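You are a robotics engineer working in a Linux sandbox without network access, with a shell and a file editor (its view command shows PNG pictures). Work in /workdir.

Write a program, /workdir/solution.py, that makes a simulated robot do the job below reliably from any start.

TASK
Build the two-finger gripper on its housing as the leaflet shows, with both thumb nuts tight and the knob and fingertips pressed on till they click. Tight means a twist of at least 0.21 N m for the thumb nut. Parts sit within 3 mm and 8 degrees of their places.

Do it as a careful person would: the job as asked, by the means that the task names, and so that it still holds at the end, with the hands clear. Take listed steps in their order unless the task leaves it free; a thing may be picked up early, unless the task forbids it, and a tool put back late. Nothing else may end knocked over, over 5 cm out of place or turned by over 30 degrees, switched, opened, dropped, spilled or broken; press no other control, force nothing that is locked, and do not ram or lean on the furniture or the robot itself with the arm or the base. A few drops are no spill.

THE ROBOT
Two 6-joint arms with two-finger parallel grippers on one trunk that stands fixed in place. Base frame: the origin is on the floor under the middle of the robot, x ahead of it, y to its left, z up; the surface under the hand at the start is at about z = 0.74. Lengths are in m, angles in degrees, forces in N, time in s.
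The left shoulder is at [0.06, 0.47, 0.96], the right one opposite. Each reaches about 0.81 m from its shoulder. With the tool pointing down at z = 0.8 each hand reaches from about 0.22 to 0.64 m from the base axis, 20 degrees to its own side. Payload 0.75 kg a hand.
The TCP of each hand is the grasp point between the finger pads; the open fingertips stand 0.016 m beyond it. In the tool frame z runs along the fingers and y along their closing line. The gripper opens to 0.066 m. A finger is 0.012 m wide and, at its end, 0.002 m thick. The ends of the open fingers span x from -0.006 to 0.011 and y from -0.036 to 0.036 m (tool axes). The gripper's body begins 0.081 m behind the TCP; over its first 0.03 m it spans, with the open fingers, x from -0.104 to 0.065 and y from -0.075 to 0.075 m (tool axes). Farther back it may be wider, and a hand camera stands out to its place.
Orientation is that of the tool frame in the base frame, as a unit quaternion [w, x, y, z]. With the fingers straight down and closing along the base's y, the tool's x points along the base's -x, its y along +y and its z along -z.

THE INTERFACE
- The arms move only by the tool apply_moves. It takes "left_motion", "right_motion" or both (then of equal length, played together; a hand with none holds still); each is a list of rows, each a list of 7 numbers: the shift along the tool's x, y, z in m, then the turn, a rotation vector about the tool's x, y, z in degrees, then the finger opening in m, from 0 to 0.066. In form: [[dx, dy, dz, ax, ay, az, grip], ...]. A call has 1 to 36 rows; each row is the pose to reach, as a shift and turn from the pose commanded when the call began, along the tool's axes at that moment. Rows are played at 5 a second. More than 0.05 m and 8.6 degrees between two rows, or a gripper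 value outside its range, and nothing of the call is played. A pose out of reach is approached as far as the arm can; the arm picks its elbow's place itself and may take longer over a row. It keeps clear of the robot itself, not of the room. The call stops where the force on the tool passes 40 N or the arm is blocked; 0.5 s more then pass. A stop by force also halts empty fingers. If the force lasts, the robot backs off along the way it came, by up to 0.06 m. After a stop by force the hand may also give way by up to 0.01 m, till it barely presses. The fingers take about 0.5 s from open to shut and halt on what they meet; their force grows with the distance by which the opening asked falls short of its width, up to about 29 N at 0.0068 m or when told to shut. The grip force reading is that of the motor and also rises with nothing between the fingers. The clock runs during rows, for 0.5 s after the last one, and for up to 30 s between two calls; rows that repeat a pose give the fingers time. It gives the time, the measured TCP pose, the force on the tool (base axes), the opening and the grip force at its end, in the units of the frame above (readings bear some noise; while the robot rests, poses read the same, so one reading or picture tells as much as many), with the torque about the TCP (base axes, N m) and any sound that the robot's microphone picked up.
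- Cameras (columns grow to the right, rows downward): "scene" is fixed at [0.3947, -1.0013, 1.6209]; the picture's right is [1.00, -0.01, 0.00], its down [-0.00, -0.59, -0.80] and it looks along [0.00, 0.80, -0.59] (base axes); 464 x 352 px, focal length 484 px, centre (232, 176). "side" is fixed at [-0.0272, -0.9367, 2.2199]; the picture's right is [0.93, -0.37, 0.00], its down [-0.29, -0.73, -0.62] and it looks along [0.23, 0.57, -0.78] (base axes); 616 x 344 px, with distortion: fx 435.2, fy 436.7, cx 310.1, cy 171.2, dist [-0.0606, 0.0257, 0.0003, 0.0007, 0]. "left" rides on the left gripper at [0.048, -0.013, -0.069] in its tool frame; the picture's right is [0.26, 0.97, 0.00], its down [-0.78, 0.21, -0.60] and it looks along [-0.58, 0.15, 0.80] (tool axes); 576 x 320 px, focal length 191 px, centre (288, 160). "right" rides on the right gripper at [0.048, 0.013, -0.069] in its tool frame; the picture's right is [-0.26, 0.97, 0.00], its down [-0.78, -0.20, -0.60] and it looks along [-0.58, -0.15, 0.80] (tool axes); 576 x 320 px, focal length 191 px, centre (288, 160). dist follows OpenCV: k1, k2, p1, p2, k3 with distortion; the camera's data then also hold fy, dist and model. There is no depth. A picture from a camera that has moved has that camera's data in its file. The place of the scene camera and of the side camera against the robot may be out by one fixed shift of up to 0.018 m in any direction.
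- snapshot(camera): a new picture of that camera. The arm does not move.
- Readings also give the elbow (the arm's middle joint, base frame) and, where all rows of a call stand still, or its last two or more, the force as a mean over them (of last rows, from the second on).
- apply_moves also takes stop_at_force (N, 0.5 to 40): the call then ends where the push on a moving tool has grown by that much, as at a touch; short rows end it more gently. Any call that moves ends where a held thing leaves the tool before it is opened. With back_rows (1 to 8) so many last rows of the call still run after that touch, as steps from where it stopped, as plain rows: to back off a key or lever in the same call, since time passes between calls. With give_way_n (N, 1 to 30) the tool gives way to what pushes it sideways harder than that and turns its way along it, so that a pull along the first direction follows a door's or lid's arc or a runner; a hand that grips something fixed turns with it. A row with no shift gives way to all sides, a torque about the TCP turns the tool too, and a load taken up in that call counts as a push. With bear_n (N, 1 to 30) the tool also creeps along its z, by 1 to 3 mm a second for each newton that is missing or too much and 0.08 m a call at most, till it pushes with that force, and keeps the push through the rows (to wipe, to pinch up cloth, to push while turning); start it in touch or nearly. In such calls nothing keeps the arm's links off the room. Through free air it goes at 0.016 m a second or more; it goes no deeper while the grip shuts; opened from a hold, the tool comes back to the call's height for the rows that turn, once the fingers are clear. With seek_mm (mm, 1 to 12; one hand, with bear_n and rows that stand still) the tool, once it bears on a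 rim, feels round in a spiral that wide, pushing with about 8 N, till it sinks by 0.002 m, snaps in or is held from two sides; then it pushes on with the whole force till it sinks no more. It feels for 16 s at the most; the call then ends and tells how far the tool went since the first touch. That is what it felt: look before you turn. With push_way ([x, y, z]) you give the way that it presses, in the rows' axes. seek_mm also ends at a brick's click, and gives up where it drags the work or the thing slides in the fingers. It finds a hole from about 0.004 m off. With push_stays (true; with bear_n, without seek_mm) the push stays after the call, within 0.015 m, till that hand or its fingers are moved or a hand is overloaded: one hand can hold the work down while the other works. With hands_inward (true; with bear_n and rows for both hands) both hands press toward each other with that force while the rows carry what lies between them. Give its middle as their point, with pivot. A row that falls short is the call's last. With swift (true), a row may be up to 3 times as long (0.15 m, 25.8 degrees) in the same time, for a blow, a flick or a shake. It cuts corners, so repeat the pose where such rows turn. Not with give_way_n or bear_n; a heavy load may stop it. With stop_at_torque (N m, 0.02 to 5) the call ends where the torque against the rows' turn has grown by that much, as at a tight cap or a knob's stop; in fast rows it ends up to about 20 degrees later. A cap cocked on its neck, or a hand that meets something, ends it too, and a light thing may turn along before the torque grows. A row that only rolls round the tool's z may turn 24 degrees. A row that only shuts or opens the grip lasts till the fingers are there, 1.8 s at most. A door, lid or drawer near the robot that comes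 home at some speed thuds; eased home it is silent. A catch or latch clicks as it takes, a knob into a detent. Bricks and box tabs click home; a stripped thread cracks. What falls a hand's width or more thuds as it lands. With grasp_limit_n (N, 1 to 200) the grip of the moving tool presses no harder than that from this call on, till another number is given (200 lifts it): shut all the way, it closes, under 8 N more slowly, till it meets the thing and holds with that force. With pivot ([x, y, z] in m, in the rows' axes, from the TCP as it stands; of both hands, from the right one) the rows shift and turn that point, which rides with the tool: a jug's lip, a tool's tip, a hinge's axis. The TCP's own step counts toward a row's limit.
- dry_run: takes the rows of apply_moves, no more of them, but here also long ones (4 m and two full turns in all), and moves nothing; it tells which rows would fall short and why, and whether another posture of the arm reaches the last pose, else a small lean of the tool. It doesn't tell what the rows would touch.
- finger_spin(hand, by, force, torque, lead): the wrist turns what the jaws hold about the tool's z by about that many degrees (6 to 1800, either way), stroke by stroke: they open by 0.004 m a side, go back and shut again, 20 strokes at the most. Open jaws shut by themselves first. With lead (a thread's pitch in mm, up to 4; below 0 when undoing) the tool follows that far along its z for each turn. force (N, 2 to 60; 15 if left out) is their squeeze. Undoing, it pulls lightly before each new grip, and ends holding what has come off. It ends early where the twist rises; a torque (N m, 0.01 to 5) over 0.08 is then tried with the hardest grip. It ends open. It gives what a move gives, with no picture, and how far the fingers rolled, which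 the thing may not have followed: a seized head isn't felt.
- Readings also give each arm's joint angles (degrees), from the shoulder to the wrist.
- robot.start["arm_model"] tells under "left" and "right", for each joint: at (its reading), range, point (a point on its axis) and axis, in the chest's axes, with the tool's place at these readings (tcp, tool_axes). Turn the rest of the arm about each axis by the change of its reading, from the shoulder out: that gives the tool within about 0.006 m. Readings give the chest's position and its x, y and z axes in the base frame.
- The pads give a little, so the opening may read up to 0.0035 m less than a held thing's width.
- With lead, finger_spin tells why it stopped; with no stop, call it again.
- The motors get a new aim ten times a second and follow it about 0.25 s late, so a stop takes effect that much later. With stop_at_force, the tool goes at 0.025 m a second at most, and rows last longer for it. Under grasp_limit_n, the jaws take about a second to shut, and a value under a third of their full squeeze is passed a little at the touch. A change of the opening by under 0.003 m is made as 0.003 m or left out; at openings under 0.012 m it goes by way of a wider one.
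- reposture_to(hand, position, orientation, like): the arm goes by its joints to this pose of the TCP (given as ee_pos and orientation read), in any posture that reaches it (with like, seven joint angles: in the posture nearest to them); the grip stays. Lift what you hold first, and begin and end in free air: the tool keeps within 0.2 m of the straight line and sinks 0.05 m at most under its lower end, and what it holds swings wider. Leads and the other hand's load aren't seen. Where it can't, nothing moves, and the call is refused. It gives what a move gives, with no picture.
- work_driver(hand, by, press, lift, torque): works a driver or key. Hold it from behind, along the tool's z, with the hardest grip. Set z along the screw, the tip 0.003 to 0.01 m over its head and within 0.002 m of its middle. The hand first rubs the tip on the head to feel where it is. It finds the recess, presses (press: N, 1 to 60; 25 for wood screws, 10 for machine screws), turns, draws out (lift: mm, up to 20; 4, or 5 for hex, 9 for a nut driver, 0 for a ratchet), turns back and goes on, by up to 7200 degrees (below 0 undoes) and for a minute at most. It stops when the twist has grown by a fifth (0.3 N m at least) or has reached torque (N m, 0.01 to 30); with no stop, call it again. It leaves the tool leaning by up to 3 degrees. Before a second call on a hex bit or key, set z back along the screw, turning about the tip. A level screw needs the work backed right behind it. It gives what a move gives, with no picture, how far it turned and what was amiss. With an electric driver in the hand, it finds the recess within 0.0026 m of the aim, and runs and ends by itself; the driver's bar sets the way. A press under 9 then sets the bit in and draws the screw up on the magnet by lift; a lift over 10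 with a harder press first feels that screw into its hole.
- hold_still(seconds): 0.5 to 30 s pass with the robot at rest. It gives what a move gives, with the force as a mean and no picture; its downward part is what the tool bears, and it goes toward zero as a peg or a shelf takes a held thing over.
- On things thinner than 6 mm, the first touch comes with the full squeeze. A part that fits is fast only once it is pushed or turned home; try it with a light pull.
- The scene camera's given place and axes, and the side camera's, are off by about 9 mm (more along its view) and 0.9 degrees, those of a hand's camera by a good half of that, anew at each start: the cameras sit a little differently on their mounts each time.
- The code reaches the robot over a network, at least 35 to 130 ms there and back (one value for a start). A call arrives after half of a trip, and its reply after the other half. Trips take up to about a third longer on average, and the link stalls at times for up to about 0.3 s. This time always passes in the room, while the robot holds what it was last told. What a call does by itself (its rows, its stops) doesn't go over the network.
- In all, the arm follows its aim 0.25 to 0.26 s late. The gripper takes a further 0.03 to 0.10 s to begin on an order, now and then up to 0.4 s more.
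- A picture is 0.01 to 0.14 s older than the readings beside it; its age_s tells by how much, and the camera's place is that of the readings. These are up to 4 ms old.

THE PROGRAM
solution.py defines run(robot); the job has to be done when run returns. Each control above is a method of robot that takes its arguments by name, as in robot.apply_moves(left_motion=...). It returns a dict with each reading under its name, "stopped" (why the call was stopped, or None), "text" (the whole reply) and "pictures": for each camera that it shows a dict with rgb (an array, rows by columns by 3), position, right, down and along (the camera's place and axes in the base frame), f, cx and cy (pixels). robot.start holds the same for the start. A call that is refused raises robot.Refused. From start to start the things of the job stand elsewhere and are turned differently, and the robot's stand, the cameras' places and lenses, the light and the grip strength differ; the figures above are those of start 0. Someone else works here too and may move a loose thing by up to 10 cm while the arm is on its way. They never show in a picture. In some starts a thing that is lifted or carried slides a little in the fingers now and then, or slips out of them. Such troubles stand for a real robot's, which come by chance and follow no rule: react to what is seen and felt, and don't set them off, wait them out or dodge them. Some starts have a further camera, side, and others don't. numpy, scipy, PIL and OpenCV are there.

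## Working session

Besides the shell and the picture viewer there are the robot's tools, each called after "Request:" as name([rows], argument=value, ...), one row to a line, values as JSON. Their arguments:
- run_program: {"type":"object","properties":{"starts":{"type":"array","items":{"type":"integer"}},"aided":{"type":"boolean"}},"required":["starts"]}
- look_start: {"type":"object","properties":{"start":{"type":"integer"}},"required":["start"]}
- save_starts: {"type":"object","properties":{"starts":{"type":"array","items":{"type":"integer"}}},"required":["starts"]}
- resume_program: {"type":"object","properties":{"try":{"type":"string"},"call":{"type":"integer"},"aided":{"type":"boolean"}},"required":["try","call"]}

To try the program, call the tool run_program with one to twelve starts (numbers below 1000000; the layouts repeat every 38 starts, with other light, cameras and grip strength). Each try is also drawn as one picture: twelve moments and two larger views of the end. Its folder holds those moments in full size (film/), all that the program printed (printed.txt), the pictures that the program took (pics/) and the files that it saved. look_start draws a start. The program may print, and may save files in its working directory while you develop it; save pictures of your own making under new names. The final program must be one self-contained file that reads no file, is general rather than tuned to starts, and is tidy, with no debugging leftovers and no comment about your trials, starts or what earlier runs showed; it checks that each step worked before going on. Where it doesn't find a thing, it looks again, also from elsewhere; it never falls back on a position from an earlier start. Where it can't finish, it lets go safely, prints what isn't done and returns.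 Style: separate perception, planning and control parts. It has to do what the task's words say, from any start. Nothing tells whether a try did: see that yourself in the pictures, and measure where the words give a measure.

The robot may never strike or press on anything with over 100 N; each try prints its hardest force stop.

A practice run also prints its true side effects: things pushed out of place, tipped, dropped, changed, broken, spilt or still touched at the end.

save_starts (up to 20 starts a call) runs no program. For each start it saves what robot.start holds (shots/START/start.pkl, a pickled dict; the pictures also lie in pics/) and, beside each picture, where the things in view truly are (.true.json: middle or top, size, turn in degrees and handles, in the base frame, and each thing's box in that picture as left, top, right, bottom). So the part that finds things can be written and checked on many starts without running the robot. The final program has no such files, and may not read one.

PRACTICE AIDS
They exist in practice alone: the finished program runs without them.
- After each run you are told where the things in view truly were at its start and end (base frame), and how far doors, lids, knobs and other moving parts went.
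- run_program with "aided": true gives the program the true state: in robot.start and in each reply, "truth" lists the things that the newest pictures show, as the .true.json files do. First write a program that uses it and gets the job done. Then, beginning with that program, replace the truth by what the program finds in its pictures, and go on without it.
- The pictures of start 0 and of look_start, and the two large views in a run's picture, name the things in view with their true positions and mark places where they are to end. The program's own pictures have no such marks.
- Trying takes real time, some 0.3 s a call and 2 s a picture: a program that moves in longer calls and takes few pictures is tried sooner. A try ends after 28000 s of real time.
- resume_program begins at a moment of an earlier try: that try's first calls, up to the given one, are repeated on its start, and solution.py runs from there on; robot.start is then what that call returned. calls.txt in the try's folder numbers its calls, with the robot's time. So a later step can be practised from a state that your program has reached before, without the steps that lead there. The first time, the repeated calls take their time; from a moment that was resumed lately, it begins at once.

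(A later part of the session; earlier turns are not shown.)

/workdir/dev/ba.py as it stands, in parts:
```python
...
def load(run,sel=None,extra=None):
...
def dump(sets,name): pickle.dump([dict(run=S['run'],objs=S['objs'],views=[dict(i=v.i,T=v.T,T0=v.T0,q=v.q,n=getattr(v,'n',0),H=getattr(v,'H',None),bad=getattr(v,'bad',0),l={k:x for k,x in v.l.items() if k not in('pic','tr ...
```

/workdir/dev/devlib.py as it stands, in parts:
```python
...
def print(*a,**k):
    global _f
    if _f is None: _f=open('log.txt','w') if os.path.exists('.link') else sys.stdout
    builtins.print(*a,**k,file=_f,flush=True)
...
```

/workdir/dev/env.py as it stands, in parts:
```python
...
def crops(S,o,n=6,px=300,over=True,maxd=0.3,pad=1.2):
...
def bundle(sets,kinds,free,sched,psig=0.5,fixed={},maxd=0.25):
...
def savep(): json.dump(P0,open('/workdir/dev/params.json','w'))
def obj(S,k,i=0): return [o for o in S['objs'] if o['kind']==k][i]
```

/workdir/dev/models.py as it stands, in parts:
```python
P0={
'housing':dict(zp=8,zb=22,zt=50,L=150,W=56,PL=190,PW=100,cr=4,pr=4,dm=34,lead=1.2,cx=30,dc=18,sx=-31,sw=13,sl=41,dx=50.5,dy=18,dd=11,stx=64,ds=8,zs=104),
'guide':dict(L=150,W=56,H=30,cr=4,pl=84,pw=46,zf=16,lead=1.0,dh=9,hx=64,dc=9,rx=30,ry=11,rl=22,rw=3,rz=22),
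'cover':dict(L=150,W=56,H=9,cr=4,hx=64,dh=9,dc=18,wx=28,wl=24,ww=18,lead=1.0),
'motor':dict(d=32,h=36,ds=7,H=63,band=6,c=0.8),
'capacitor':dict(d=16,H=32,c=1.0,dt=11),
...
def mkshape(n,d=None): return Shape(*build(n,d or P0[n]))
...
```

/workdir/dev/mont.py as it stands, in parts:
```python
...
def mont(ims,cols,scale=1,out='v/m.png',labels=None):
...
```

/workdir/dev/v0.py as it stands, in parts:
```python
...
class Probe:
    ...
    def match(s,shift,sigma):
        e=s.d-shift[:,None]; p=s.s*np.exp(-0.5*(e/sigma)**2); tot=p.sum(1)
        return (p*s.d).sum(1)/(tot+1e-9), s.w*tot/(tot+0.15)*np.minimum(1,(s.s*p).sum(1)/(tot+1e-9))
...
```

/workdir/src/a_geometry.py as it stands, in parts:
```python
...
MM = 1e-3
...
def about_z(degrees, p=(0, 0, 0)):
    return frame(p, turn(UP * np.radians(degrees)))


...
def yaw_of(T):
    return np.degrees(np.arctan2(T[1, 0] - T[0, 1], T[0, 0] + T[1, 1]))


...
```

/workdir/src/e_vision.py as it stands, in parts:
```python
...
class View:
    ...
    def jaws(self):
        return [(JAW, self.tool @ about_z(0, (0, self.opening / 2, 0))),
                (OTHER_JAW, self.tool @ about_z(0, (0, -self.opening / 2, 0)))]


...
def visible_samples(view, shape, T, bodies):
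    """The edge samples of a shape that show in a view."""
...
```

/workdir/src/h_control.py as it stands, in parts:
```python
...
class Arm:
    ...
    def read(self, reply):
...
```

```bash
cd /workdir; cat src/g_planning.py src/h_control.py; cat dev/mk.sh dev/models.py dev/kinds.py dev/params.json dev/devlib.py
```

```text
# ======================================================================================
# Planning: room for the hand
# ======================================================================================

REACH = 0.592
BODY_MARGIN = 7 * MM


def hand_points(opening):
    """Points on the hand in the tool's frame, and the margin that each needs."""
    jaw = JAW_POINTS + [0, opening / 2, 0]
    points = np.vstack([jaw, jaw * [1, -1, 1], BODY_POINTS])
    return points, np.r_[np.tile(np.clip(-0.06 * jaw[:, 2], 0, 1), 2), np.full(len(BODY_POINTS), BODY_MARGIN)]


class Obstacles:
    """The table and the solids that stand on it, for telling how near the hand comes to them."""

    def __init__(self, bodies):
        self.solids = []
        for shape, T in bodies:
            for solid in shape.solids:
                if solid.radius > 7.5 * MM:
                    corners, normals = carry(T, solid.corners), solid.normals @ T[:3, :3].T
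                    self.solids.append((corners.min(0), corners.max(0), normals, solid.offsets + normals @ T[:3, 3]))

    def clearance(self, poses, points, margins=0.0, enough=0.02):
        """The least gap, up to enough, that points on the tool leave in any of the tool's poses."""
        poses = np.reshape(poses, (-1, 4, 4))
        X = (points @ poses[:, :3, :3].transpose(0, 2, 1) + poses[:, None, :3, 3]).reshape(-1, 3)
        margins = np.tile(margins * np.ones(len(points)), len(poses))
        gap, slack = min(enough, (X[:, 2] - margins).min() - TABLE), enough + margins.max()
        order = np.argsort(X[:, 2])
        X, margins = X[order], margins[order]
        low, high = X.min(0), X.max(0)
        for first, last, normals, offsets in self.solids:
            if (first - slack > high).any() or (last + slack < low).any():
                continue
            below = X[:np.searchsorted(X[:, 2], last[2] + slack)]
            near = np.flatnonzero(((below > first - slack) & (below < last + slack)).all(1))
            if len(near):
                gap = min(gap, ((X[near] @ normals.T - offsets).max(1) - margins[near]).min())
        return gap


def reachable(side, T, spare=0.0):
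    q = backward(side, T)
    return (wrist_distance(side, T) < REACH - spare) & ((q > JOINT_LOW) & (q < JOINT_HIGH)).all(-1)


def drawn_in(side, T, height, pull):
    """T lifted to at least that height and drawn toward the shoulder by pull, or more where reach demands it."""
    T = raised(T, max(height - T[2, 3], 0))
    wrist = T[:3, 3] - HAND_LENGTH * T[:3, 2] - SHOULDERS[side]
    out = np.hypot(*wrist[:2])
    wanted = max(min(out - pull, np.sqrt(max((REACH - 0.01) ** 2 - wrist[2] ** 2, 0))), min(out, 0.22))
    return frame(np.r_[wrist[:2] * (wanted / out - 1), 0]) @ T


def joint_steps(side, start, end, fast):
    """Postures evenly between two, each step short enough for one row."""
    poses = forward(side, np.linspace(start, end, 13))
    shift = np.linalg.norm(np.diff(poses[:, :3, 3], axis=0), axis=1).max() * 12
    angle = np.degrees(np.arccos(np.clip(((poses[1:, :3, :3] * poses[:-1, :3, :3]).sum((1, 2)) - 1) / 2, -1, 1))).max() * 12
    count = int(max(shift / 0.04, angle / (18 if fast else 7))) + 1
    return list(np.linspace(start, end, count + 1)[1:])


def plan_route(side, start, goal, obstacles, points, margins):
    """Postures from one tool pose to another, over whatever stands between. None if there is no way."""
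    ends = backward(side, np.array([start, goal]))
    need = min(12 * MM, obstacles.clearance([start, goal], points, margins) - 2 * MM)
    for height, pull in ((0, 0), (0.87, 0), (0.91, 0), (0.95, 0), (0.95, 0.06), (1.0, 0.06), (1.0, 0.14), (1.06, 0.2)):
        stops = [ends[0]] + [backward(side, drawn_in(side, T, height, pull)) for T in (start, goal) if height] + [ends[1]]
        legs = [joint_steps(side, a, b, False) if np.abs(a - b).max() > 0.2 else [] for a, b in zip(stops, stops[1:])]
        across = legs[len(legs) // 2][1:-1]
        if not any(legs):
            return [ends[1]]
        if obstacles.clearance(forward(side, sum(legs, [])), points, margins) >= need and (
                not across or obstacles.clearance(forward(side, across), points, margins) >= 18 * MM):
            return [q for a, b in zip(stops, stops[1:]) if np.abs(a - b).max() > 0.2 for q in joint_steps(side, a, b, True)]
    return None


# ======================================================================================
# Control: one arm
# ======================================================================================

class Arm:
    """Moves one arm by its joints, allowing for their slack and for the calibration that the scene keeps."""

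    SLACK_MIDDLE = np.array([0.0, 0.75, -0.4, 0.0, 0.8, 0.0])
    SLACK_HALF = np.array([0.17, 1.25, 0.6, 0.25, 0.35, 0.35])

    def __init__(self, robot, side):
        self.robot, self.side = robot, side
        self.signs = np.array([1, 1, 1, 1, 1, 1]) if side == "right" else np.array([-1, 1, 1, -1, 1, -1])
        self.offsets = np.zeros(6)
        self.read(robot.start)
        self.read_mount = inverse(self.read_pose) @ picture_pose(robot.start["pictures"][side])
        self.mount = self.read_mount.copy()
        self.aim, self.grip = self.q.copy(), min(self.opening, FULL_OPENING)
        self.lags = {way: self.SLACK_MIDDLE - way * self.SLACK_HALF for way in (1, -1)}
        self.ways = np.zeros(6)

    def read(self, reply):
        def value(name):
            return np.array(reply[f"{self.side}_{name}"], float)

        w, x, y, z = value("orientation")
        self.read_pose = frame(value("ee_pos"), Rotation.from_quat([x, y, z, w]).as_matrix())
        q, tcp = value("joint angles")[[0, 1, 3, 4, 5, 6]] * self.signs, self.read_pose[:3, 3]
        J = jacobian(self.side, q, tcp)[:3] * np.radians(1)
        self.q = q + J.T @ np.linalg.solve(J @ J.T + np.eye(3) * (1.5 * MM) ** 2, tcp - forward(self.side, q)[:3, 3])
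        self.force, self.moment = value("contact_force"), value("moment")
        self.opening, self.reply = float(value("opening")), reply

    def corrected(self, q, read_pose):
        return forward(self.side, q + self.offsets) @ inverse(forward(self.side, q)) @ read_pose

    def pose(self):
        return self.corrected(self.q, self.read_pose)

    def joints_for(self, T):
        return backward(self.side, T) - self.offsets

    def look(self):
        view = View(self.robot.snapshot(camera=self.side)["pictures"][self.side], self)
        self.read_pose = view.read_pose
        return view

    def play(self, aims, grip=None, **options):
        """Sends joint aims as rows. False where the robot stopped or fell short."""
        self.grip = self.grip if grip is None else float(np.clip(grip, 0, FULL_OPENING))
        for first in range(0, len(aims), 36):
            part = np.array(aims[first:first + 36])
            steps = inverse(forward(self.side, self.aim)) @ forward(self.side, part)
            rows = [[*map(float, T[:3, 3]), *map(float, np.degrees(turn_of(T))), self.grip] for T in steps]
            reply = self.robot.apply_moves(**{self.side + "_motion": rows}, **options)
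            self.read(reply)
            self.aim = part[-1]
            if reply["stopped"] or "commanded pose is now" in reply["text"] or "out of reach" in reply["text"]:
                self.aim, self.ways = self.q.copy(), np.zeros(6)
                return False
        return True

    def _aim_for(self, q, ways):
        return q - np.where(ways > 0, self.lags[1], self.lags[-1])

    def _learn(self, before, ways, asked):
        """Updates each joint's lag from a free move."""
        lag, gone = self.q - self.aim, (self.q - before) * ways
        for k in np.flatnonzero(ways):
            way = int(ways[k])
            change = lag[k] - self.lags[way][k]
            if gone[k] < min(0.08, 0.5 * abs(asked[k])):
                change -= way * 0.12 * self.SLACK_HALF[k]
            self.lags[way][k] += change
            self.lags[-way][k] += change * (0.7 if abs(asked[k]) > 3 else 0.3)
        middle = (self.lags[1] + self.lags[-1]) / 2
        half = np.clip((self.lags[-1] - self.lags[1]) / 2, 0.4 * self.SLACK_HALF, 1.6 * self.SLACK_HALF)
        for k in range(6):
            way = int(self.ways[k])
            if way:
                self.lags[-way][k] = self.lags[way][k] + 2 * way * half[k]
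            else:
                self.lags[1][k], self.lags[-1][k] = middle[k] - half[k], middle[k] + half[k]

    def follow(self, path, grip=None, rest=1, free=True, **options):
        """Goes through joint postures, each aim leading by the lag of the way that the joint turns."""
        aims, aim, last, ways = [], self.aim.copy(), self.q.copy(), np.zeros(6)
        for q in path:
            turning = np.abs(q - last) > 0.035
            ways[turning], last[turning] = np.sign(q - last)[turning], q[turning]
            aim = np.where(turning, self._aim_for(q, ways), aim)
            aim[2] = max(aim[2], JOINT_LOW[2] + 4)
            aims += self._rows_to(aims[-1] if aims else self.aim, aim, options.get("swift"))
        before = self.q.copy()
        self.ways = np.where(ways != 0, ways, self.ways)
        done = self.play(aims + [aim] * rest, grip, **options)
        if done and free:
            self._learn(before if len(path) < 8 else self.q - ways, ways, path[-1] - before)
        return done

    def _rows_to(self, start, end, swift):
        a, b = forward(self.side, np.array([start, end]))
        size = max(np.linalg.norm(b[:3, 3] - a[:3, 3]) / 0.047, np.degrees(np.linalg.norm(turn_of(inverse(a) @ b))) / 8.2)
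        count = int(size / (3 if swift else 1)) + 1
        return [start + (end - start) * (k + 1) / count for k in range(count)]

    def line(self, goal, step=6 * MM):
        """Postures along the straight line to a pose."""
        start = self.pose()
        twist = twist_between(start, goal, start[:3, 3])
        count = int(max(np.linalg.norm(twist[:3]) / step, np.degrees(np.linalg.norm(twist[3:])) / (step * 400))) + 1
        drift = self.q - self.joints_for(start)
        return [self.joints_for(twisted(start, twist * (k + 1) / count, start[:3, 3])) + drift for k in range(count)]

    def glide(self, goal, step=6 * MM, **options):
        return self.follow(self.line(goal, step), **options)

    def error(self, goal, point):
        """The twist that takes the tool to goal, about a point given in the tool's frame."""
        pose = self.pose()
        return twist_between(pose, goal, carry(pose, point))

    def trim(self, goal, point, allowed):
        """The posture that puts a point of the tool within allowed of goal, sparing the joints with most slack."""
        J = jacobian(self.side, self.q + self.offsets, carry(self.pose(), point)) * np.radians(1) / allowed[:, None]
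        error = self.error(goal, point) / allowed
        for still in ([1, 2], [1], [2], []):
            used = [k for k in range(6) if k not in still]
            change = np.zeros(6)
            change[used] = np.linalg.solve(J[:, used].T @ J[:, used] + 0.5 * np.eye(len(used)), J[:, used].T @ error)
            if np.abs(J @ change - error).max() < 0.7:
                break
        return self.q + change

    def settle(self, goal, allowed, point=np.zeros(3), tries=6):
        """Trims the tool in free air until it is within allowed of goal."""
        for _ in range(tries):
            if (np.abs(self.error(goal, point)) < allowed).all():
                return True
            start, end = self.q, self.trim(goal, point, allowed)
            self.follow([start + (end - start) * k for k in (0.5, 1.0)], rest=1)
        return bool((np.abs(self.error(goal, point)) < allowed).all())

    def set_grip(self, opening, force=None, rows=3):
        options = {} if force is None else {"grasp_limit_n": force}
        return self.play([self.aim] * rows, opening, **options)
#!/bin/bash
# usage: mk.sh files... -> solution.py
cd /workdir; cat src/a_geometry.py src/b_shapes.py src/c_hand.py src/d_kinematics.py src/e_vision.py src/g_planning.py src/h_control.py dev/models.py dev/kinds.py dev/devlib.py "$@" > solution.py; python3 -c "compile(open('solution.py').read(),'s','exec')"
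P0={
'housing':dict(zp=8,zb=22,zt=50,L=150,W=56,PL=190,PW=100,cr=4,pr=4,dm=34,lead=1.2,cx=30,dc=18,sx=-31,sw=13,sl=41,dx=50.5,dy=18,dd=11,stx=64,ds=8,zs=104),
'guide':dict(L=150,W=56,H=30,cr=4,pl=84,pw=46,zf=16,lead=1.0,dh=9,hx=64,dc=9,rx=30,ry=11,rl=22,rw=3,rz=22),
'cover':dict(L=150,W=56,H=9,cr=4,hx=64,dh=9,dc=18,wx=28,wl=24,ww=18,lead=1.0),
'motor':dict(d=32,h=36,ds=7,H=63,band=6,c=0.8),
'capacitor':dict(d=16,H=32,c=1.0,dt=11),
'pin':dict(d=10,H=26,c=1.0),
'knob':dict(d=22,H=13,c=1.0),
'board':dict(t=12,L=40,H=33),
'bush':dict(d=22,H=17,dn=17,zn=8,db=13),
'nut':dict(d=28,H=24,dn=19,zn=12,db=9),
'washer':dict(d=23,H=4,db=9),
'pinion':dict(dr=23,do=32,tw=4.2,tt=1.4,hh=12,ds=12,H=40,c=1,a0=0),
'tip':dict(a=15,b=22,H=22,cr=2,c=1),
'rack':dict(x0=-35,x1=35,yb=15.5,yr=8.5,yt=4,h=12,px=28,pa=14,pb=14,py=-8,H=40,c=1,t0=-31,tw=4.8,tt=1.6,an=14),
'finger':dict(a=24,b=24,x=2,z1=22,a2=12,b2=20,x2=-8,z2=52,a3=8,b3=14,x3=-8,H=65),
'holder':dict(L=184,W=46,H=12,cr=5,dp=14,zp=24,dq=7,zq=30,dh=10,x1=23,x2=69),
'platform':dict(x=170,z0=30,z1=93),
}
class NS:
    def __init__(s,d): s.__dict__.update(d)
def build(name,d):
    p=NS(d)
    if name=='housing':
        return [block('steel',p.PL,p.PW,0,p.zp,corner=p.pr),
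          block('slate',p.L,p.W,p.zb,p.zt,corner=p.cr,holes=[bore(p.dm,p.zt-20,p.zt,lead=p.lead),bore(p.dc,p.zt-20,p.zt,p.cx,lead=p.lead),slot(p.sw,p.sl,p.zt-20,p.zt,p.sx,lead=p.lead),bore(p.dd,p.zt-14,p.zt,p.dx,-p.dy,p.lead),bore(p.dd,p.zt-14,p.zt,-p.dx,p.dy,p.lead)]),
          cylinder('steel',p.ds,p.zt,p.zs,p.stx,sides=16),cylinder('steel',p.ds,p.zt,p.zs,-p.stx,sides=16)]
    if name=='guide':
        return [block('white',p.L,p.W,0,p.H,corner=p.cr,holes=[slot(p.pl,p.pw,p.zf,p.H,lead=p.lead),bore(p.dh,0,p.H,p.hx),bore(p.dh,0,p.H,-p.hx),bore(p.dc,0,p.zf)]),
          block('white',p.rl,p.rw,p.zf,p.rz,-p.rx,p.ry),block('white',p.rl,p.rw,p.zf,p.rz,p.rx,-p.ry)]
    if name=='cover':
        return [block('blue',p.L,p.W,0,p.H,corner=p.cr,holes=[bore(p.dh,0,p.H,p.hx,lead=p.lead),bore(p.dh,0,p.H,-p.hx,lead=p.lead),bore(p.dc,0,p.H,lead=p.lead),slot(p.wl,p.ww,0,p.H,p.wx,lead=p.lead),slot(p.wl,p.ww,0,p.H,-p.wx,lead=p.lead)])]
    if name=='motor': return [cylinder('black',p.d,0,p.band),cylinder('steel',p.d,p.band,p.h),cylinder('steel',p.ds,p.h,p.H,sides=16)]
    if name=='capacitor': return [cylinder('navy',p.d,0,p.H)]
    if name=='pin': return [cylinder('steel',p.d,0,p.H,top=p.c,sides=24)]
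    if name=='knob': return [cylinder('red',p.d,0,p.H)]
    if name=='board': return [block('green',p.t,p.L,0,p.H)]
    if name in('bush','nut'): return [cylinder('black',p.dn,0,p.zn),cylinder('black',p.d,p.zn,p.H,holes=[bore(p.db,p.zn,p.H)])]
    if name=='washer': return [cylinder('steel',p.d,0,p.H,holes=[bore(p.db,0,p.H)])]
    if name=='pinion':
        teeth=[Solid('brass',*[np.array([[p.dr/2-.3,-p.tw/2,z],[p.do/2,-p.tt/2,z],[p.do/2,p.tt/2,z],[p.dr/2-.3,p.tw/2,z]])@turn(UP*np.radians(p.a0+k*360/14)).T for z in(0,p.hh)]) for k in range(14)]
        return [cylinder('brass',p.dr,0,p.hh),cylinder('brass',p.ds,p.hh,p.H,top=p.c,sides=24)]+teeth
    if name=='tip': return [block('orange',p.a,p.b,0,p.H,corner=p.cr)]
    if name=='rack':
        teeth=[Solid('steel',*[np.array([[x+p.tw/2,p.yr,z],[x-p.tw/2,p.yr,z],[x-p.tt/2,p.yt,z],[x+p.tt/2,p.yt,z]]) for z in(0,p.h)]) for x in p.t0+2*np.pi*np.arange(8)]
        return [block('steel',p.x1-p.x0,p.yb-p.yr,0,p.h,(p.x0+p.x1)/2,(p.yr+p.yb)/2),block('steel',p.an,p.yr-p.py-p.pb/2,0,p.h,p.px,(p.yr+p.py+p.pb/2)/2),block('steel',p.pa,p.pb,0,p.H,p.px,p.py,top=p.c)]+teeth
    if name=='finger':
        return [block('steel',p.a,p.b,0,p.z1,p.x),Solid('steel',rect(p.a,p.b,p.z1,p.x),rect(p.a2,p.b2,p.z2,p.x2)),block('steel',p.a3,p.b3,p.z2,p.H,p.x3)]
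    if name=='holder':
        return [block('slate',p.L,p.W,0,p.H,corner=p.cr,holes=[bore(p.dh,0,p.H,-p.x1),bore(p.dh,0,p.H,-p.x2)])]+[cylinder('slate',d,a,b,x,sides=16) for x in(p.x1,p.x2) for d,a,b in((p.dp,p.H,p.zp),(p.dq,p.zp,p.zq))]
    if name=='platform': return [block('black',100,1100,p.z0,p.z1,p.x-50)]
KIND={'gripper housing':'housing','motor':'motor','driver board':'board','capacitor':'capacitor','rack guide':'guide','gripper cover':'cover','pinion':'pinion','guide bush':'bush','dowel pin':'pin','toothed rack':'rack','thick washer':'washer','gripper finger':'finger','pinion knob':'knob','thumb nut':'nut'}
import os,json
if os.path.exists('/workdir/dev/params.json'):
    for k,v in json.load(open('/workdir/dev/params.json')).items():
        for a in v:
            if k in P0 and a in P0[k]: P0[k][a]=v[a]
def mkshape(n,d=None): return Shape(*build(n,d or P0[n]))
def dpoints(name,d,eps=0.01):
    """derivative of the sample points by each parameter"""
    base=mkshape(name,d); out={}
    def ends(dd):
        so=build(name,dd); g=[s.edges() for s in so]+[h.edges(True) for s in so for h in s.holes]
        return np.vstack([x[0] for x in g]),np.vstack([x[1] for x in g])
    a,b=ends(d); counts=np.maximum(np.round(np.linalg.norm(b-a,axis=1)/(1.5*MM)),1).astype(int)
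    e=np.repeat(np.arange(len(a)),counts); t=np.concatenate([(np.arange(n)+.5)/n for n in counts])[:,None]
    for k in d:
        a2,b2=ends({**d,k:d[k]+eps}); out[k]=((a2-a)[e]*(1-t)+(b2-b)[e]*t)/eps
    return base,out
def fmask(view):
    m=view.fingermask(); n,l=cv2.connectedComponents(m); keep=np.zeros(n,bool); keep[l[-1]]=True; keep[0]=False
    m=keep[l].astype(np.uint8); m[:85]=0
    return cv2.dilate(m,np.ones((7,7)))
def fitcam(view,items,mask,sched=((24,10),(14,5),(7,2.5),(4,1.2),(3,0.8)),prior=(0.01,0.06)):
    """items: (shape,T,use)"""
    for reach,sg in sched:
        pr=[]
        for k,(sh,T,use) in enumerate(items):
            if not use: continue
            idx=visible(view,sh,T,[(a,b) for j,(a,b,_) in enumerate(items) if j!=k],mask)
            if len(idx)>5: pr.append(Probe(view,sh,T,idx,reach))
        if not pr: return None,0
        c=view.T[:3,3].copy(); Js=[-p.J(c) for p in pr]; x=np.zeros(6); Pi=np.diag(np.repeat(1/np.array(prior)**2,3)); x0=twist_between(view.T,view.T0,c)
        for it in range(8):
            H=Pi.copy(); b=Pi@x0; sw=0; st=0
            for p,J in zip(pr,Js):
                d,w=p.match(J@x,sg); sw+=w.sum(); st+=p.w.sum(); w=w/sg**2*0.2; H+=J.T@(J*w[:,None]); b+=J.T@(w*d)
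            x=np.linalg.solve(H,b)
        view.T=twisted(view.T,x,c)
    return H,sw/st
class Kind:
    def __init__(s,name): s.name=name; s.shape=mkshape(name)
KINDS={n:Kind(n) for n in P0}
{"housing": {"zp": 12, "zb": 24, "zt": 53, "L": 150, "W": 56, "PL": 190, "PW": 100, "cr": 4.205717201269046, "pr": 4.604169921079222, "dm": 33.38376057018746, "lead": 0.0, "cx": 29.5, "dc": 17.023304852243953, "sx": -31, "sw": 13.233938002200151, "sl": 41.48654529824266, "dx": 50, "dy": 18, "dd": 10.672840141229484, "stx": 63, "ds": 8, "zs": 104}, "guide": {"L": 150, "W": 56, "H": 29.5, "cr": 4.084601276187231, "pl": 78.5, "pw": 46.8, "zf": 15, "lead": 0.0, "dh": 8.8, "hx": 63, "dc": 7.5, "rx": 28.5, "ry": 10, "rl": 21.5, "rw": 3, "rz": 22}, "cover": {"L": 150, "W": 56, "H": 8.5, "cr": 3.9625190899385507, "hx": 63, "dh": 8.788450397551962, "dc": 18.024935041690625, "wx": 27.906572771738578, "wl": 24.424703449815002, "ww": 15.674890500274715, "lead": 0.0}, "motor": {"d": 32, "h": 39, "ds": 6, "H": 63, "band": 7, "c": 0.8}, "capacitor": {"d": 16, "H": 32, "c": 1.0, "dt": 11.0}, "pin": {"d": 10, "H": 26, "c": 1.0}, "knob": {"d": 22, "H": 13, "c": 1.0}, "board": {"t": 12, "L": 40, "H": 33}, "bush": {"d": 21.998611805474322, "H": 17, "dn": 16.418419976788165, "zn": 7.6144670032660615, "db": 12.938737827648971}, "nut": {"d": 28, "H": 24, "dn": 18.028448178477262, "zn": 12.75403473667264, "db": 9.102684886343468}, "washer": {"d": 23, "H": 4, "db": 9.5}, "pinion": {"d": 24, "h": 14, "ds": 12, "H": 40, "c": 1}, "tip": {"a": 15, "b": 22, "H": 22, "cr": 2, "c": 1}, "holder": {"L": 182.58041197797567, "W": 39.83347867384376, "H": 14, "cr": 4.278842415972984, "dp": 17.31268303441995, "zp": 24, "dq": 8, "zq": 29, "dh": 10.580621830216629, "x1": 23, "x2": 69}, "platform": {"x": 175.77375010273022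, "z0": 31.471799073856275, "z1": 94.57073808589142}}import pickle,os,sys,time,builtins,json
np.set_printoptions(precision=2,suppress=True,linewidth=170)
_f=None
def print(*a,**k):
    global _f
    if _f is None: _f=open('log.txt','w') if os.path.exists('.link') else sys.stdout
    builtins.print(*a,**k,file=_f,flush=True)
def mmdeg(x): return np.r_[x[:3]*1e3,np.degrees(x[3:])]
def overlay(view,bodies,S=2,roi=None,gamma=0.8,col=(255,0,255)):
    im=(255*np.clip(view.rgb/np.percentile(view.rgb,97),0,1)**gamma).astype(np.uint8); h,w=im.shape[:2]
    x0,y0,x1,y1=roi or (0,0,w,h)
    im=cv2.warpAffine(im,np.array([[S,0,-S*x0+(S-1)/2],[0,S,-S*y0+(S-1)/2]],float),(int((x1-x0)*S),int((y1-y0)*S)),flags=cv2.INTER_CUBIC)
    for k,(sh,T) in enumerate(bodies):
        idx=visible_samples(view,sh,T,bodies[:k]+bodies[k+1:])
        if not len(idx): continue
        uv=(view.project(carry(T,sh.points[idx]))-[x0,y0])*S+(S-1)/2
        if S<3: uv=uv[::2]
        for u in uv: cv2.circle(im,(int(round(u[0]*16)),int(round(u[1]*16))),8 if S<5 else 14,col,-1,cv2.LINE_AA,4)
    return im
```

```bash
cd /workdir; cat dev/x0.py dev/x1.py dev/env.py dev/t9.py dev/mont.py
```

```text
LOG=[]
def truth(start): return json.load(open(f'/workdir/shots/{start}/pics/000_scene.true.json'))['things']
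def tpose(t): return about_z(t['yaw'],[t['centre'][0],t['centre'][1],t['foot_top_z'][0]])
PAD=np.array([3.5,0,12])*MM
LEAF=Shape(Solid('white',rect(160,640,0,690,130),rect(10,640,270,765,130)),spacing=50)
class X:
    def __init__(s,robot):
        s.robot=robot; s.arms={k:Arm(robot,k) for k in('left','right')}; s.sc=sc=Scene(list(s.arms.values())); s.rng=np.random.default_rng(0)
        for t in truth(15): sc.add(KINDS[KIND[t['name']]],tpose(t),spread([.3,.3,.05],[.02,.02,.3]))
        for k,x,y,a,sa in [('knob',.279,-.174,0,0.01),('nut',.4925,-.1906,0,.01),('tip',.4647,-.243,60,20),('tip',.305,-.0495,0,20),('holder',.2267,.1205,-74,1)]: sc.add(KINDS[k],about_z(a,[x,y,.74]),spread([2,2,.05],[.02,.02,sa]))
        s.fixed=[(KINDS['platform'].shape,frame([0,0,.74])),(LEAF,frame([0,0,.74]))]
    def get(s,k,i=0): return [t for t in s.sc.things if t.kind.name==k][i]
    def obst(s,but=()): return Obstacles(s.fixed+[(t.shape,t.pose()) for t in s.sc.things if t not in but and not isinstance(t.parent,Arm)])
    def points(s,arm):
        P,m=hand_points(arm.grip)
        for t in s.sc.things:
            if t.parent is arm: c=carry(t.local,t.shape.points[::9]); P=np.vstack([P,c]); m=np.r_[m,np.zeros(len(c))]
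        return P,m
    def travel(s,arm,goal,grip=None):
        if grip is not None: arm.grip=grip
        r=plan_route(arm.side,arm.pose(),goal,s.obst(),*s.points(arm))
        if r is None: print('no route'); return False
        ok=arm.follow([q-arm.offsets for q in r],swift=True,rest=2)
        print('travel',arm.side,len(r),'err',mmdeg(arm.error(goal,np.zeros(3))),'t',arm.reply['time'],'' if ok else arm.reply['text'][-400:])
        return ok
    def see(s,arm,tag='',things=None):
        v=arm.look(); T0=v.T.copy(); R=s.sc.observe(v,things)
        print('see',tag,mmdeg(twist_between(T0,v.T,T0[:3,3])),' '.join('%s %.2f'%(t.kind.name if isinstance(t,Thing) else t,f.quality) for t,f in R.items() if f.seen))
        LOG.append(dict(tag=tag,side=arm.side,rgb=v.rgb,T=v.T.copy(),tool=v.tool.copy(),q=v.q,g=v.opening,read=v.read_pose,things=[(t.kind.name,t.pose(v),isinstance(t.parent,Arm)) for t in s.sc.things],hands={k:(a.pose(),a.opening) for k,a in s.arms.items()}))
        return v
    def save(s): pickle.dump(LOG,open('log.pkl','wb'))
    def park(s,arm): s.travel(arm,frame([.30,SHOULDERS[arm.side][1],1.03],leaning(0,10)))
    def orbit(s,arm,t,n,dist,tag):
        c=carry(t.pose(),t.shape.middle); O=s.obst(); P,m=hand_points(.066); C=[]
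        ray=unit(np.array([-.3,-arm.mount[1,3]*3,.95]))
        for _ in range(1500):
            R=leaning(s.rng.uniform(-180,180),s.rng.uniform(0,60))@axis_turn(2,s.rng.uniform(-180,180)); d=R@ray
            T=frame(c-d*dist-R@arm.mount[:3,3],R)
            if reachable(arm.side,T,.01) and O.clearance(T,P,m)>.009 and not hidden_by(c-d*dist,carry(t.pose(),t.shape.corners[::5]),[(u.shape,u.pose()) for u in s.sc.things if u is not t and u.kind.name not in('holder','washer')]+s.fixed,.002).any(): C.append((d,T))
        if not C: print('no view',tag); return
        ch=[min(C,key=lambda a:a[0][2])]
        while len(ch)<n: ch.append(max(C,key=lambda a:min(np.linalg.norm(a[0]-b[0]) for b in ch)))
        while ch:
            k=min(range(len(ch)),key=lambda k:np.abs(backward(arm.side,ch[k][1])-arm.q).max())
            if s.travel(arm,ch.pop(k)[1],.066): s.see(arm,tag,[u for u in s.sc.in_view(View.__new__(View) if 0 else s.dummy(arm),.3) if u.kind.name in s.good])
    good=('housing','guide','cover','motor','capacitor','holder','bush','knob','nut')
    def dummy(s,arm):
        v=View.__new__(View); v.arm=arm; v.q=arm.q; v.read_pose=arm.read_pose; v.size=np.array([576,320]); v.focal=191.3; v.centre=np.array([288,160.]); v.opening=arm.opening; v.refresh(); return v
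def run(robot):
    x=X(robot); L,R=x.arms['left'],x.arms['right']; H=x.get('housing')
    x.park(R); x.good=('housing',); x.orbit(L,H,6,.2,'housing'); x.good=X.good
    for k,d in(('board',.11),('guide',.17),('motor',.13),('pinion',.105),('cover',.15),('capacitor',.105)): x.orbit(L,x.get(k),6,d,k); x.save()
    x.park(L); x.good=('housing',); x.orbit(R,H,6,.2,'housing'); x.good=X.good
    for k,i,d in(('bush',0,.10),('washer',1,.10),('pin',0,.10),('knob',0,.10),('rack',1,.115),('nut',0,.105),('tip',0,.10),('finger',1,.125),('finger',1,.11),('rack',0,.115)): x.orbit(R,x.get(k,i),6,d,k); x.save()
    for a in(L,R): print(a.offsets,a.lags)
import sys
for f in 'src/a_geometry src/b_shapes src/c_hand src/d_kinematics src/e_vision src/g_planning src/h_control dev/models dev/kinds dev/devlib dev/mont'.split(): exec(open(f'/workdir/{f}.py').read())
def truth(start): return json.load(open(f'/workdir/shots/{start}/pics/000_scene.true.json'))['things']
def tpose(t): return about_z(t['yaw'],[t['centre'][0],t['centre'][1],t['foot_top_z'][0]])
class LV(View):
    def __init__(s,l):
        s.l=l; s.rgb=l['rgb']; s.size=np.array([576,320]); s.focal=191.3; s.centre=np.array([287.5,159.5]); s.opening=l['g']; s.T0=l['T']; s.M=inverse(l['T'])@l['tool']; s.set(l['T'])
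        white=max(float(np.percentile(s.rgb[::4,::4].max(2),85)),40.0); s.tones=cv2.GaussianBlur((s.rgb.astype(np.float32)*(0.9/white))**0.6,(0,0),0.6)
    def set(s,T): s.T=T; s.eye=T[:3,3]; s.tool=T@s.M
def crops(S,o,n=6,px=300,over=True,maxd=0.3,pad=1.2):
    sh=mkshape(o['kind']); c=carry(o['T'],sh.middle); out=[]; vs=[]
    for v in S['views']:
        uv=v.project(c); d=np.linalg.norm(c-v.eye)
        if d<maxd and v.contains(uv,15) and not hidden_by(v.eye,c[None],v.jaws(),0.002)[0]: vs.append((d,v))
    for d,v in sorted(vs,key=lambda a:a[0])[:n]:
        uv=v.project(carry(o['T'],sh.corners)); m=(uv.min(0)+uv.max(0))/2; r=(uv.max(0)-uv.min(0)).max()/2*pad+3
        out.append(overlay(v,[(sh,o['T'])] if over else [],px/(2*r),(m[0]-r,m[1]-r,m[0]+r,m[1]+r))[:px-1,:px-1])
    return out+[np.zeros((px-1,px-1,3),np.uint8)]*(n-len(out))
def bundle(sets,kinds,free,sched,psig=0.5,fixed={},maxd=0.25):
    for reach,sg in sched:
        SH_={}; DP={}
        for n in P0:
            if n in free: SH_[n],DP[n]=dpoints(n,P0[n])
            else: SH_[n]=mkshape(n)
        pn=[(n,k) for n in free for k in P0[n] if k not in fixed.get(n,'').split()]; pi={x:i for i,x in enumerate(pn)}; N=len(pn)
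        for S in sets:
            for o in S['objs']: o['col']=N; N+=3
        terms=[]
        for S in sets:
            ob=S['objs']
            for v in S['views']:
                tv=[]; c=v.eye.copy()
                for o in ob:
                    if o['kind'] not in kinds: continue
                    sh=SH_[o['kind']]; P=carry(inverse(v.T),carry(o['T'],sh.middle))
                    if P[2]<0.03 or np.linalg.norm(P)>maxd+sh.radius: continue
                    idx=visible_samples(v,sh,o['T'],[(SH_[b['kind']],b['T']) for b in ob if b is not o]+v.jaws())
                    if len(idx)<8: continue
                    p=Probe(v,sh,o['T'],idx,reach); cols=[o['col']+k for k in range(3)]; J=p.rates(o['T'][:3,3])[:,[0,1,5]]
                    if o['kind'] in free:
                        ks=[k for k in P0[o['kind']] if (o['kind'],k) in pi]; gl=p.slope@o['T'][:3,:3]
                        J=np.c_[J,np.array([(gl*DP[o['kind']][k][idx]).sum(1) for k in ks]).T]; cols+=[pi[o['kind'],k] for k in ks]
                    p.weights=p.weights*min(1,0.12/np.linalg.norm(P))**2
                    tv.append((p,-p.rates(c),J,np.array(cols),o))
                terms.append([v,tv,np.zeros(6),c])
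        x=np.zeros(N)
        for it in range(5):
            H=np.zeros((N,N)); b=np.zeros(N); H[np.arange(len(pn)),np.arange(len(pn))]=1/psig**2
            for S in sets:
                for o in S['objs']:
                    k=o['col']+np.arange(3); w=1/np.array([o['sig'],o['sig'],o.get('siga',o['sig']*15)])**2*10; H[k,k]+=w; b[k]+=w*twist_between(o['T'],o['T0'],o['T'][:3,3])[[0,1,5]]
            back=[]; se=0; sw=0; Q={}
            for v,tv,xc,c in terms:
                Pi=np.diag(np.repeat(1/np.array([0.0005,0.003])**2,3)); A=Pi.copy(); ba=Pi@twist_between(v.T,v.T0,c); B=np.zeros((6,N))
                for p,Jc,J,cols,o in tv:
                    sh=Jc@xc+J@x[cols]; d,w=p.match(sh,sg); se+=(w*(d-sh)**2).sum(); sw+=w.sum(); Q[o['kind']]=Q.get(o['kind'],0)+np.array([w.sum(),p.weights.sum()]); w=w/sg**2*0.4
                    A+=Jc.T@(Jc*w[:,None]); ba+=Jc.T@(w*d); B[:,cols]+=Jc.T@(J*w[:,None]); H[np.ix_(cols,cols)]+=J.T@(J*w[:,None]); b[cols]+=J.T@(w*d)
                Ai=np.linalg.inv(A); H-=B.T@Ai@B; b-=B.T@Ai@ba; back.append((Ai,ba,B))
            x=np.linalg.solve(H,b)
            for t,(Ai,ba,B) in zip(terms,back): t[2]=Ai@(ba-B@x)
        for v,tv,xc,c in terms: v.set(twisted(v.T,xc,c))
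        for S in sets:
            for o in S['objs']:
                d=x[o['col']:o['col']+3]; o['T']=twisted(o['T'],np.array([d[0],d[1],0,0,0,d[2]]),o['T'][:3,3])
        for (n,k),i in pi.items(): P0[n][k]=float(P0[n][k]+x[i])
    print('rms %.2f'%np.sqrt(se/sw),' '.join('%s %.2f'%(k,q[0]/q[1]) for k,q in Q.items()))
    sd=np.sqrt(np.diag(np.linalg.inv(H)))
    for n in free: print(n,' '.join('%s=%.2f%s'%(k,P0[n][k],'?' if (n,k) in pi and sd[pi[n,k]]>0.25 else '') for k in P0[n]))
def savep(): json.dump(P0,open('/workdir/dev/params.json','w'))
def obj(S,k,i=0): return [o for o in S['objs'] if o['kind']==k][i]
exec(open('/workdir/dev/env.py').read())
L=pickle.load(open('runs/014_start15/log.pkl','rb'))
objs=[dict(kind=KIND[t['name']],T=tpose(t),T0=tpose(t),sig=0.0004) for t in truth(15)]
objs+=[dict(kind=k,T=T,T0=T,sig=0.01,siga=1) for k,T,_ in L[-1]['things'][16:]]
S=dict(objs=objs,views=[LV(l) for l in L])
for o in objs[16:]: print(o['kind'],o['T'][:3,3]*1e3,yaw_of(o['T']))
pickle.dump(S,open('dev/S15.pkl','wb'))
ims=[]
for k,i in(('board',0),('pinion',0),('rack',1),('finger',1),('tip',0),('nut',0),('bush',0),('knob',0)): ims+=crops(S,obj(S,k,i),7,260,over=False)
mont(ims,7)
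import sys,pickle,numpy as np,cv2
def mont(ims,cols,scale=1,out='v/m.png',labels=None):
    h=max(i.shape[0] for i in ims); w=max(i.shape[1] for i in ims)
    h=int(h*scale); w=int(w*scale)
    rows=(len(ims)+cols-1)//cols
    M=np.zeros((rows*h,cols*w,3),np.uint8)
    for k,im in enumerate(ims):
        im=np.ascontiguousarray(im)
        if scale!=1: im=cv2.resize(im,None,fx=scale,fy=scale,interpolation=cv2.INTER_CUBIC if scale>1 else cv2.INTER_AREA)[:h,:w].copy()
        else: im=im.copy()
        cv2.putText(im,str(labels[k] if labels else k),(3,14),0,0.5,(255,0,255),1)
        M[k//cols*h:k//cols*h+im.shape[0],k%cols*w:k%cols*w+im.shape[1]]=im
    cv2.imwrite(out,M[...,::-1])
if sys.argv[0].endswith('mont.py'):
    L=pickle.load(open(sys.argv[1]+'/log.pkl','rb'))
    idx=eval(sys.argv[2]) if len(sys.argv)>2 else range(len(L))
    mont([L[i]['pic']['rgb'] for i in idx],int(sys.argv[3]) if len(sys.argv)>3 else 3,float(sys.argv[4]) if len(sys.argv)>4 else 1,labels=[f"{i} {L[i]['tag']}" for i in idx])
```

```bash
cd /workdir; cat > dev/t10.py <<'EOF'
exec(open('/workdir/dev/env.py').read())
S=pickle.load(open('dev/S15.pkl','rb'))
for o in S['objs']: print(o['kind'],o['T'][:3,3]*1e3,round(yaw_of(o['T']),1))
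ims=[]
for k,i in(('rack',1),('rack',0),('finger',1)): ims+=crops(S,obj(S,k,i),4,460,over=True,pad=1.1)
mont(ims,4)
EOF
python3 dev/t10.py; python3 -c "
import json
for t in json.load(open('/workdir/shots/15/pics/000_scene.true.json'))['things']:
    if t['name'] in ('toothed rack','gripper finger','pinion','gripper housing'): print(t)
"
```

```text
housing [396.  38. 740.] -90.0
motor [288. 251. 740.] -118.0
board [360. 454. 740.] -9.0
capacitor [199. 270. 740.] -19.0
guide [333. 349. 740.] -9.0
cover [479. 238. 740.] -98.0
pinion [395. 205. 740.] 32.0
bush [494.  38. 740.] 177.0
pin [ 280. -113.  740.] -48.0
rack [251. -41. 740.] 89.0
washer [233.  99. 764.] -74.0
finger [ 196. -106.  740.] -82.0
pin [315.  57. 740.] 16.0
rack [ 412. -120.  740.] -154.0
washer [246.  55. 764.] -74.0
finger [ 561. -343.  740.] 4.0
knob [ 271.68 -177.87  739.98] -0.0
nut [ 490.4  -191.04  740.02] 0.0
tip [ 464.7 -243.   740. ] 60.0
tip [305.  -49.5 740. ] 0.0
holder [226.18 120.58 739.95] -74.1
{'name': 'gripper housing', 'centre': [0.396, 0.038, 0.792], 'size': [0.19, 0.1, 0.104], 'yaw': -90.0, 'tilt': 0, 'foot_top_z': [0.74, 0.844], 'box': [223, 142, 272, 209]}
{'name': 'pinion', 'centre': [0.395, 0.205, 0.76], 'size': [0.031, 0.032, 0.04], 'yaw': 32.0, 'tilt': 0, 'foot_top_z': [0.74, 0.78], 'box': [230, 143, 240, 157]}
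{'name': 'toothed rack', 'centre': [0.251, -0.041, 0.76], 'size': [0.07, 0.031, 0.04], 'yaw': 89.0, 'tilt': 0, 'foot_top_z': [0.74, 0.78], 'box': [190, 190, 203, 219]}
{'name': 'gripper finger', 'centre': [0.196, -0.106, 0.772], 'size': [0.028, 0.024, 0.065], 'yaw': -82.0, 'tilt': 0, 'foot_top_z': [0.74, 0.805], 'box': [172, 206, 185, 233]}
{'name': 'toothed rack', 'centre': [0.412, -0.12, 0.76], 'size': [0.07, 0.031, 0.04], 'yaw': -154.0, 'tilt': 0, 'foot_top_z': [0.74, 0.78], 'box': [250, 211, 280, 231]}
{'name': 'gripper finger', 'centre': [0.561, -0.343, 0.772], 'size': [0.028, 0.024, 0.065], 'yaw': 4.0, 'tilt': 0, 'foot_top_z': [0.74, 0.805], 'box': [349, 258, 364, 285]}
```

View /workdir/v/m.png

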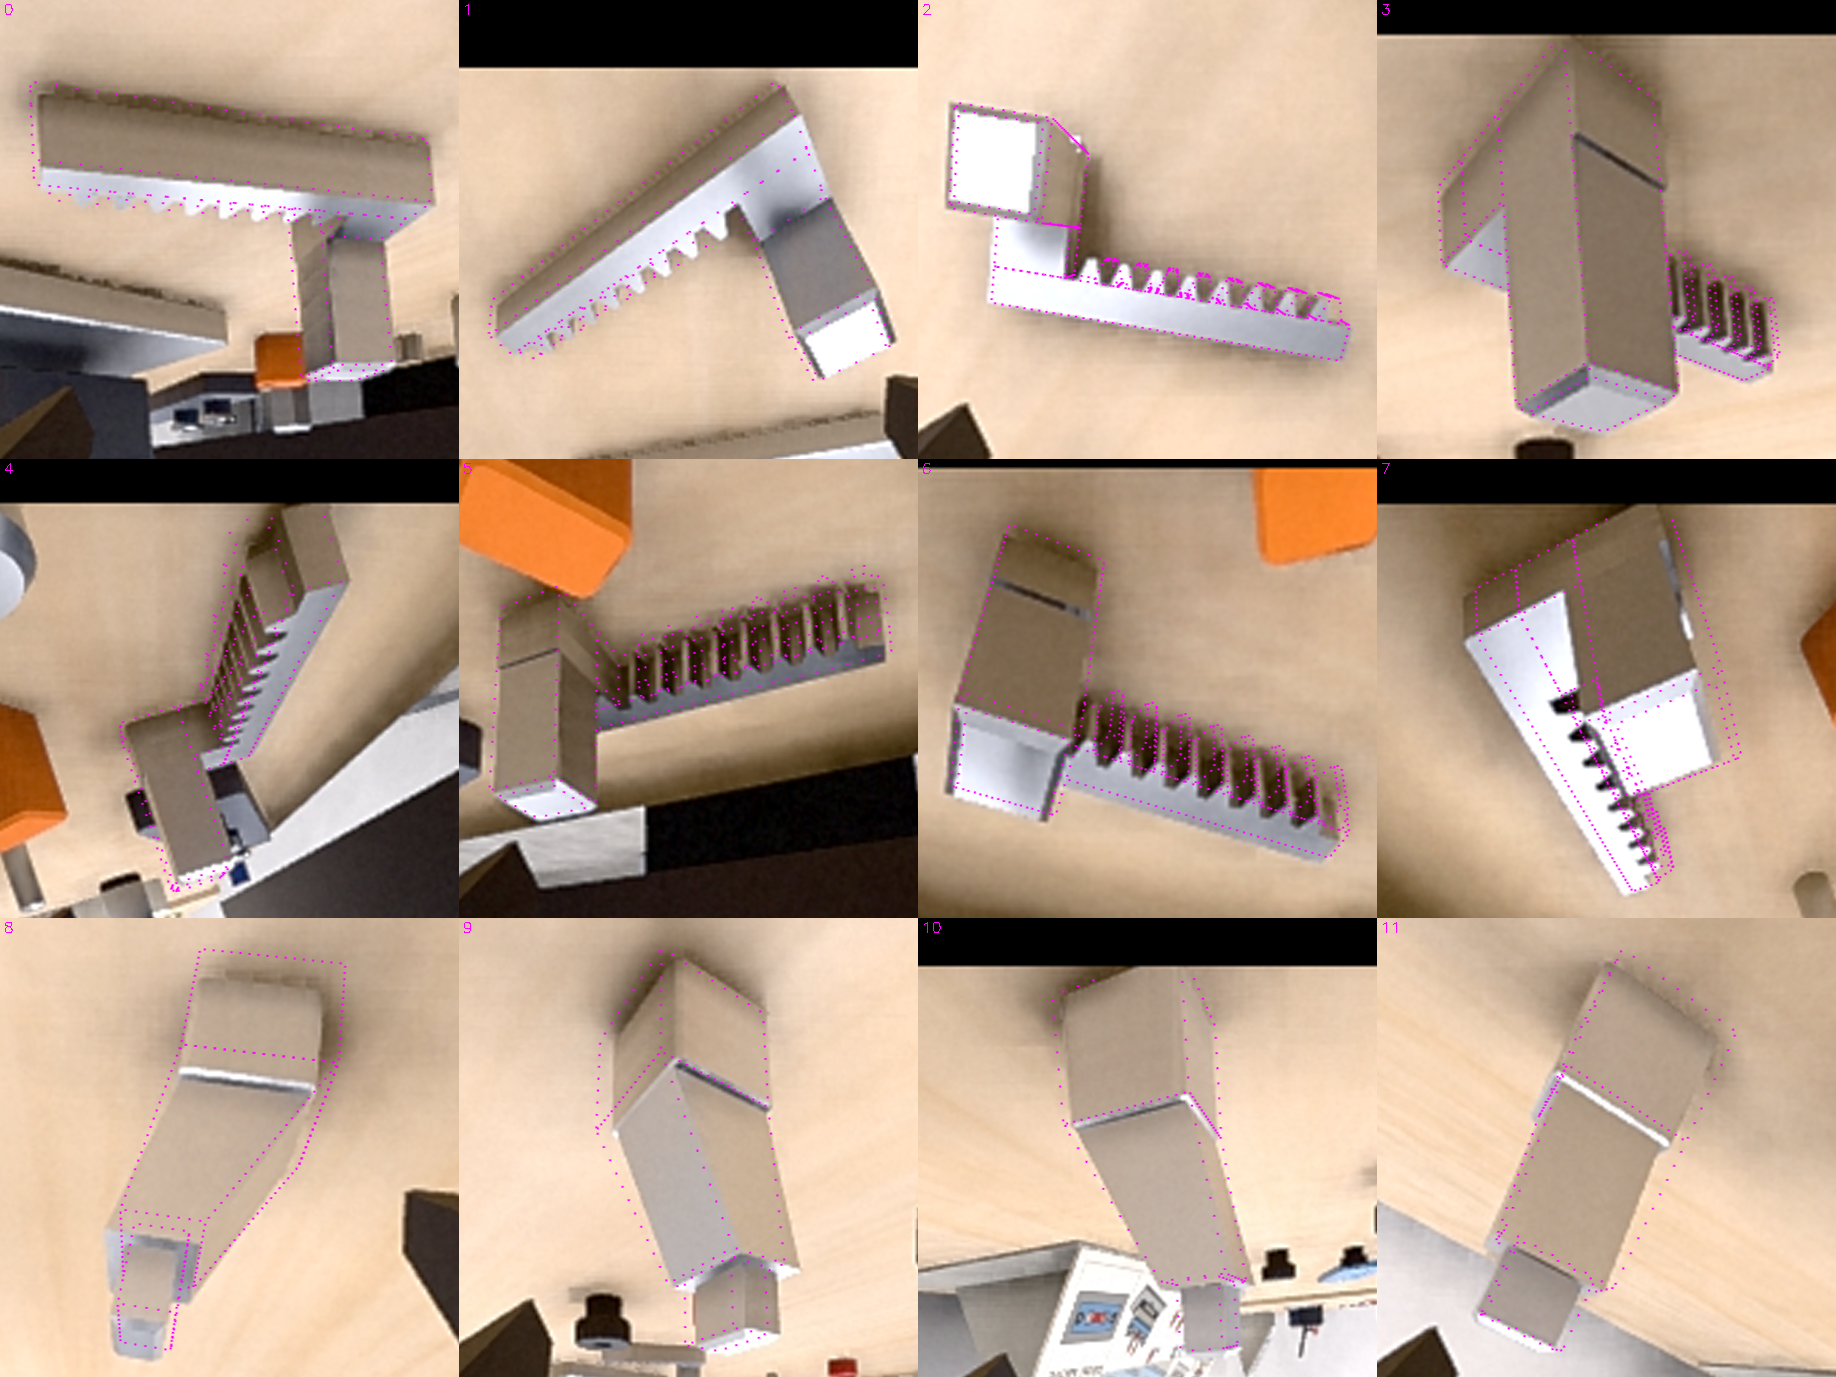

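```bash
cd /workdir; cat > dev/t11.py <<'EOF'
exec(open('/workdir/dev/env.py').read())
S=pickle.load(open('dev/S15.pkl','rb'))
# tip yaws by search
for i in (0,1):
    o=obj(S,'tip',i); sh=mkshape('tip'); best=[]
    for a in range(0,180,6):
      for dx in(-3,0,3):
       for dy in (-3,0,3):
        T=about_z(a,o['T'][:3,3]+[dx*MM,dy*MM,0]); s=0
        for v in S['views']:
            if np.linalg.norm(v.eye-T[:3,3])>0.13: continue
            idx=visible_samples(v,sh,T,v.jaws())
            if len(idx)>10:
                p=Probe(v,sh,T,idx,7); s+=p.match(np.zeros(len(idx)),2.)[1].sum()/p.weights.sum()
        best.append((s,a,T))
    s,a,T=max(best,key=lambda b:b[0]); print(s,a); o['T']=o['T0']=T
for o in S['objs']:
    if o['kind'] in('rack','finger'): o['sig']=0.002; o['siga']=0.02
P0['finger'].update(a=21,b=21,z1=22,x=2)
ALL=[k for k in P0 if k!='platform']
bundle([S],ALL,{'rack':1,'finger':1,'tip':1},[(14,4),(10,3),(7,2.5),(7,2),(5,1.5),(4,1.2),(3,.8),(3,.8)],psig=1,fixed={'rack':'x0 yb H','finger':'H x','tip':''})
for o in S['objs']: print(o['kind'],o['T'][:3,3]*1e3,round(yaw_of(o['T']),1))
savep(); pickle.dump(S,open('dev/S15b.pkl','wb'))
ims=[]
for k,i in(('rack',1),('tip',0),('finger',1)): ims+=crops(S,obj(S,k,i),6,310,over=True,pad=1.1)
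mont(ims,6)
EOF
time python3 dev/t11.py
```

```text
5.528270463463695 84
1.2981314852518802 126
rms 0.53 housing 0.66 washer 0.74 pin 0.61 holder 0.64 cover 0.75 rack 0.53 tip 0.48 pinion 0.54 bush 0.74 board 0.71 guide 0.66 motor 0.69 capacitor 0.70 finger 0.57 knob 0.68 nut 0.68
rack x0=-35.00 x1=35.04 yb=15.50 yr=5.09 yt=4.92 h=12.02 px=28.07 pa=14.12 pb=14.19 py=-7.63 H=40.00 c=1.49 t0=-31.92 tw=3.84? tt=6.25 an=13.95
finger a=21.53 b=22.06 x=2.00 z1=22.23 a2=13.91 b2=19.30 x2=-8.21 z2=52.56 a3=8.21 b3=13.91 x3=-8.16 H=65.00
tip a=13.96 b=20.86 H=21.22 cr=2.42 c=1.00?
housing [395.68  38.33 740.  ] -89.9
motor [287.97 250.96 740.  ] -118.0
board [359.93 454.41 740.  ] -9.1
capacitor [198.35 270.32 740.  ] -19.0
guide [333.06 349.23 740.  ] -9.1
cover [478.83 238.51 740.  ] -97.9
pinion [395.12 205.12 740.  ] 32.0
bush [494.48  37.85 740.  ] 177.0
pin [ 279.09 -112.96  740.  ] -48.0
rack [250.2  -40.29 740.  ] 89.0
washer [232.84  99.09 764.  ] -74.0
finger [ 195.9  -106.47  740.  ] -81.6
pin [314.75  56.84 740.  ] 16.0
rack [ 411.35 -120.36  740.  ] -154.0
washer [245.56  54.78 764.  ] -74.0
finger [ 560.56 -344.97  740.  ] 3.7
knob [ 272.52 -178.21  739.98] -3.0
nut [ 491.31 -191.04  740.02] -0.6
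tip [ 462.15 -244.2   740.  ] 91.0
tip [304.79 -47.86 740.  ] 120.7
holder [226.62 120.44 739.95] -74.0
real	0m14.028s
user	0m13.649s
sys	0m0.533s
```

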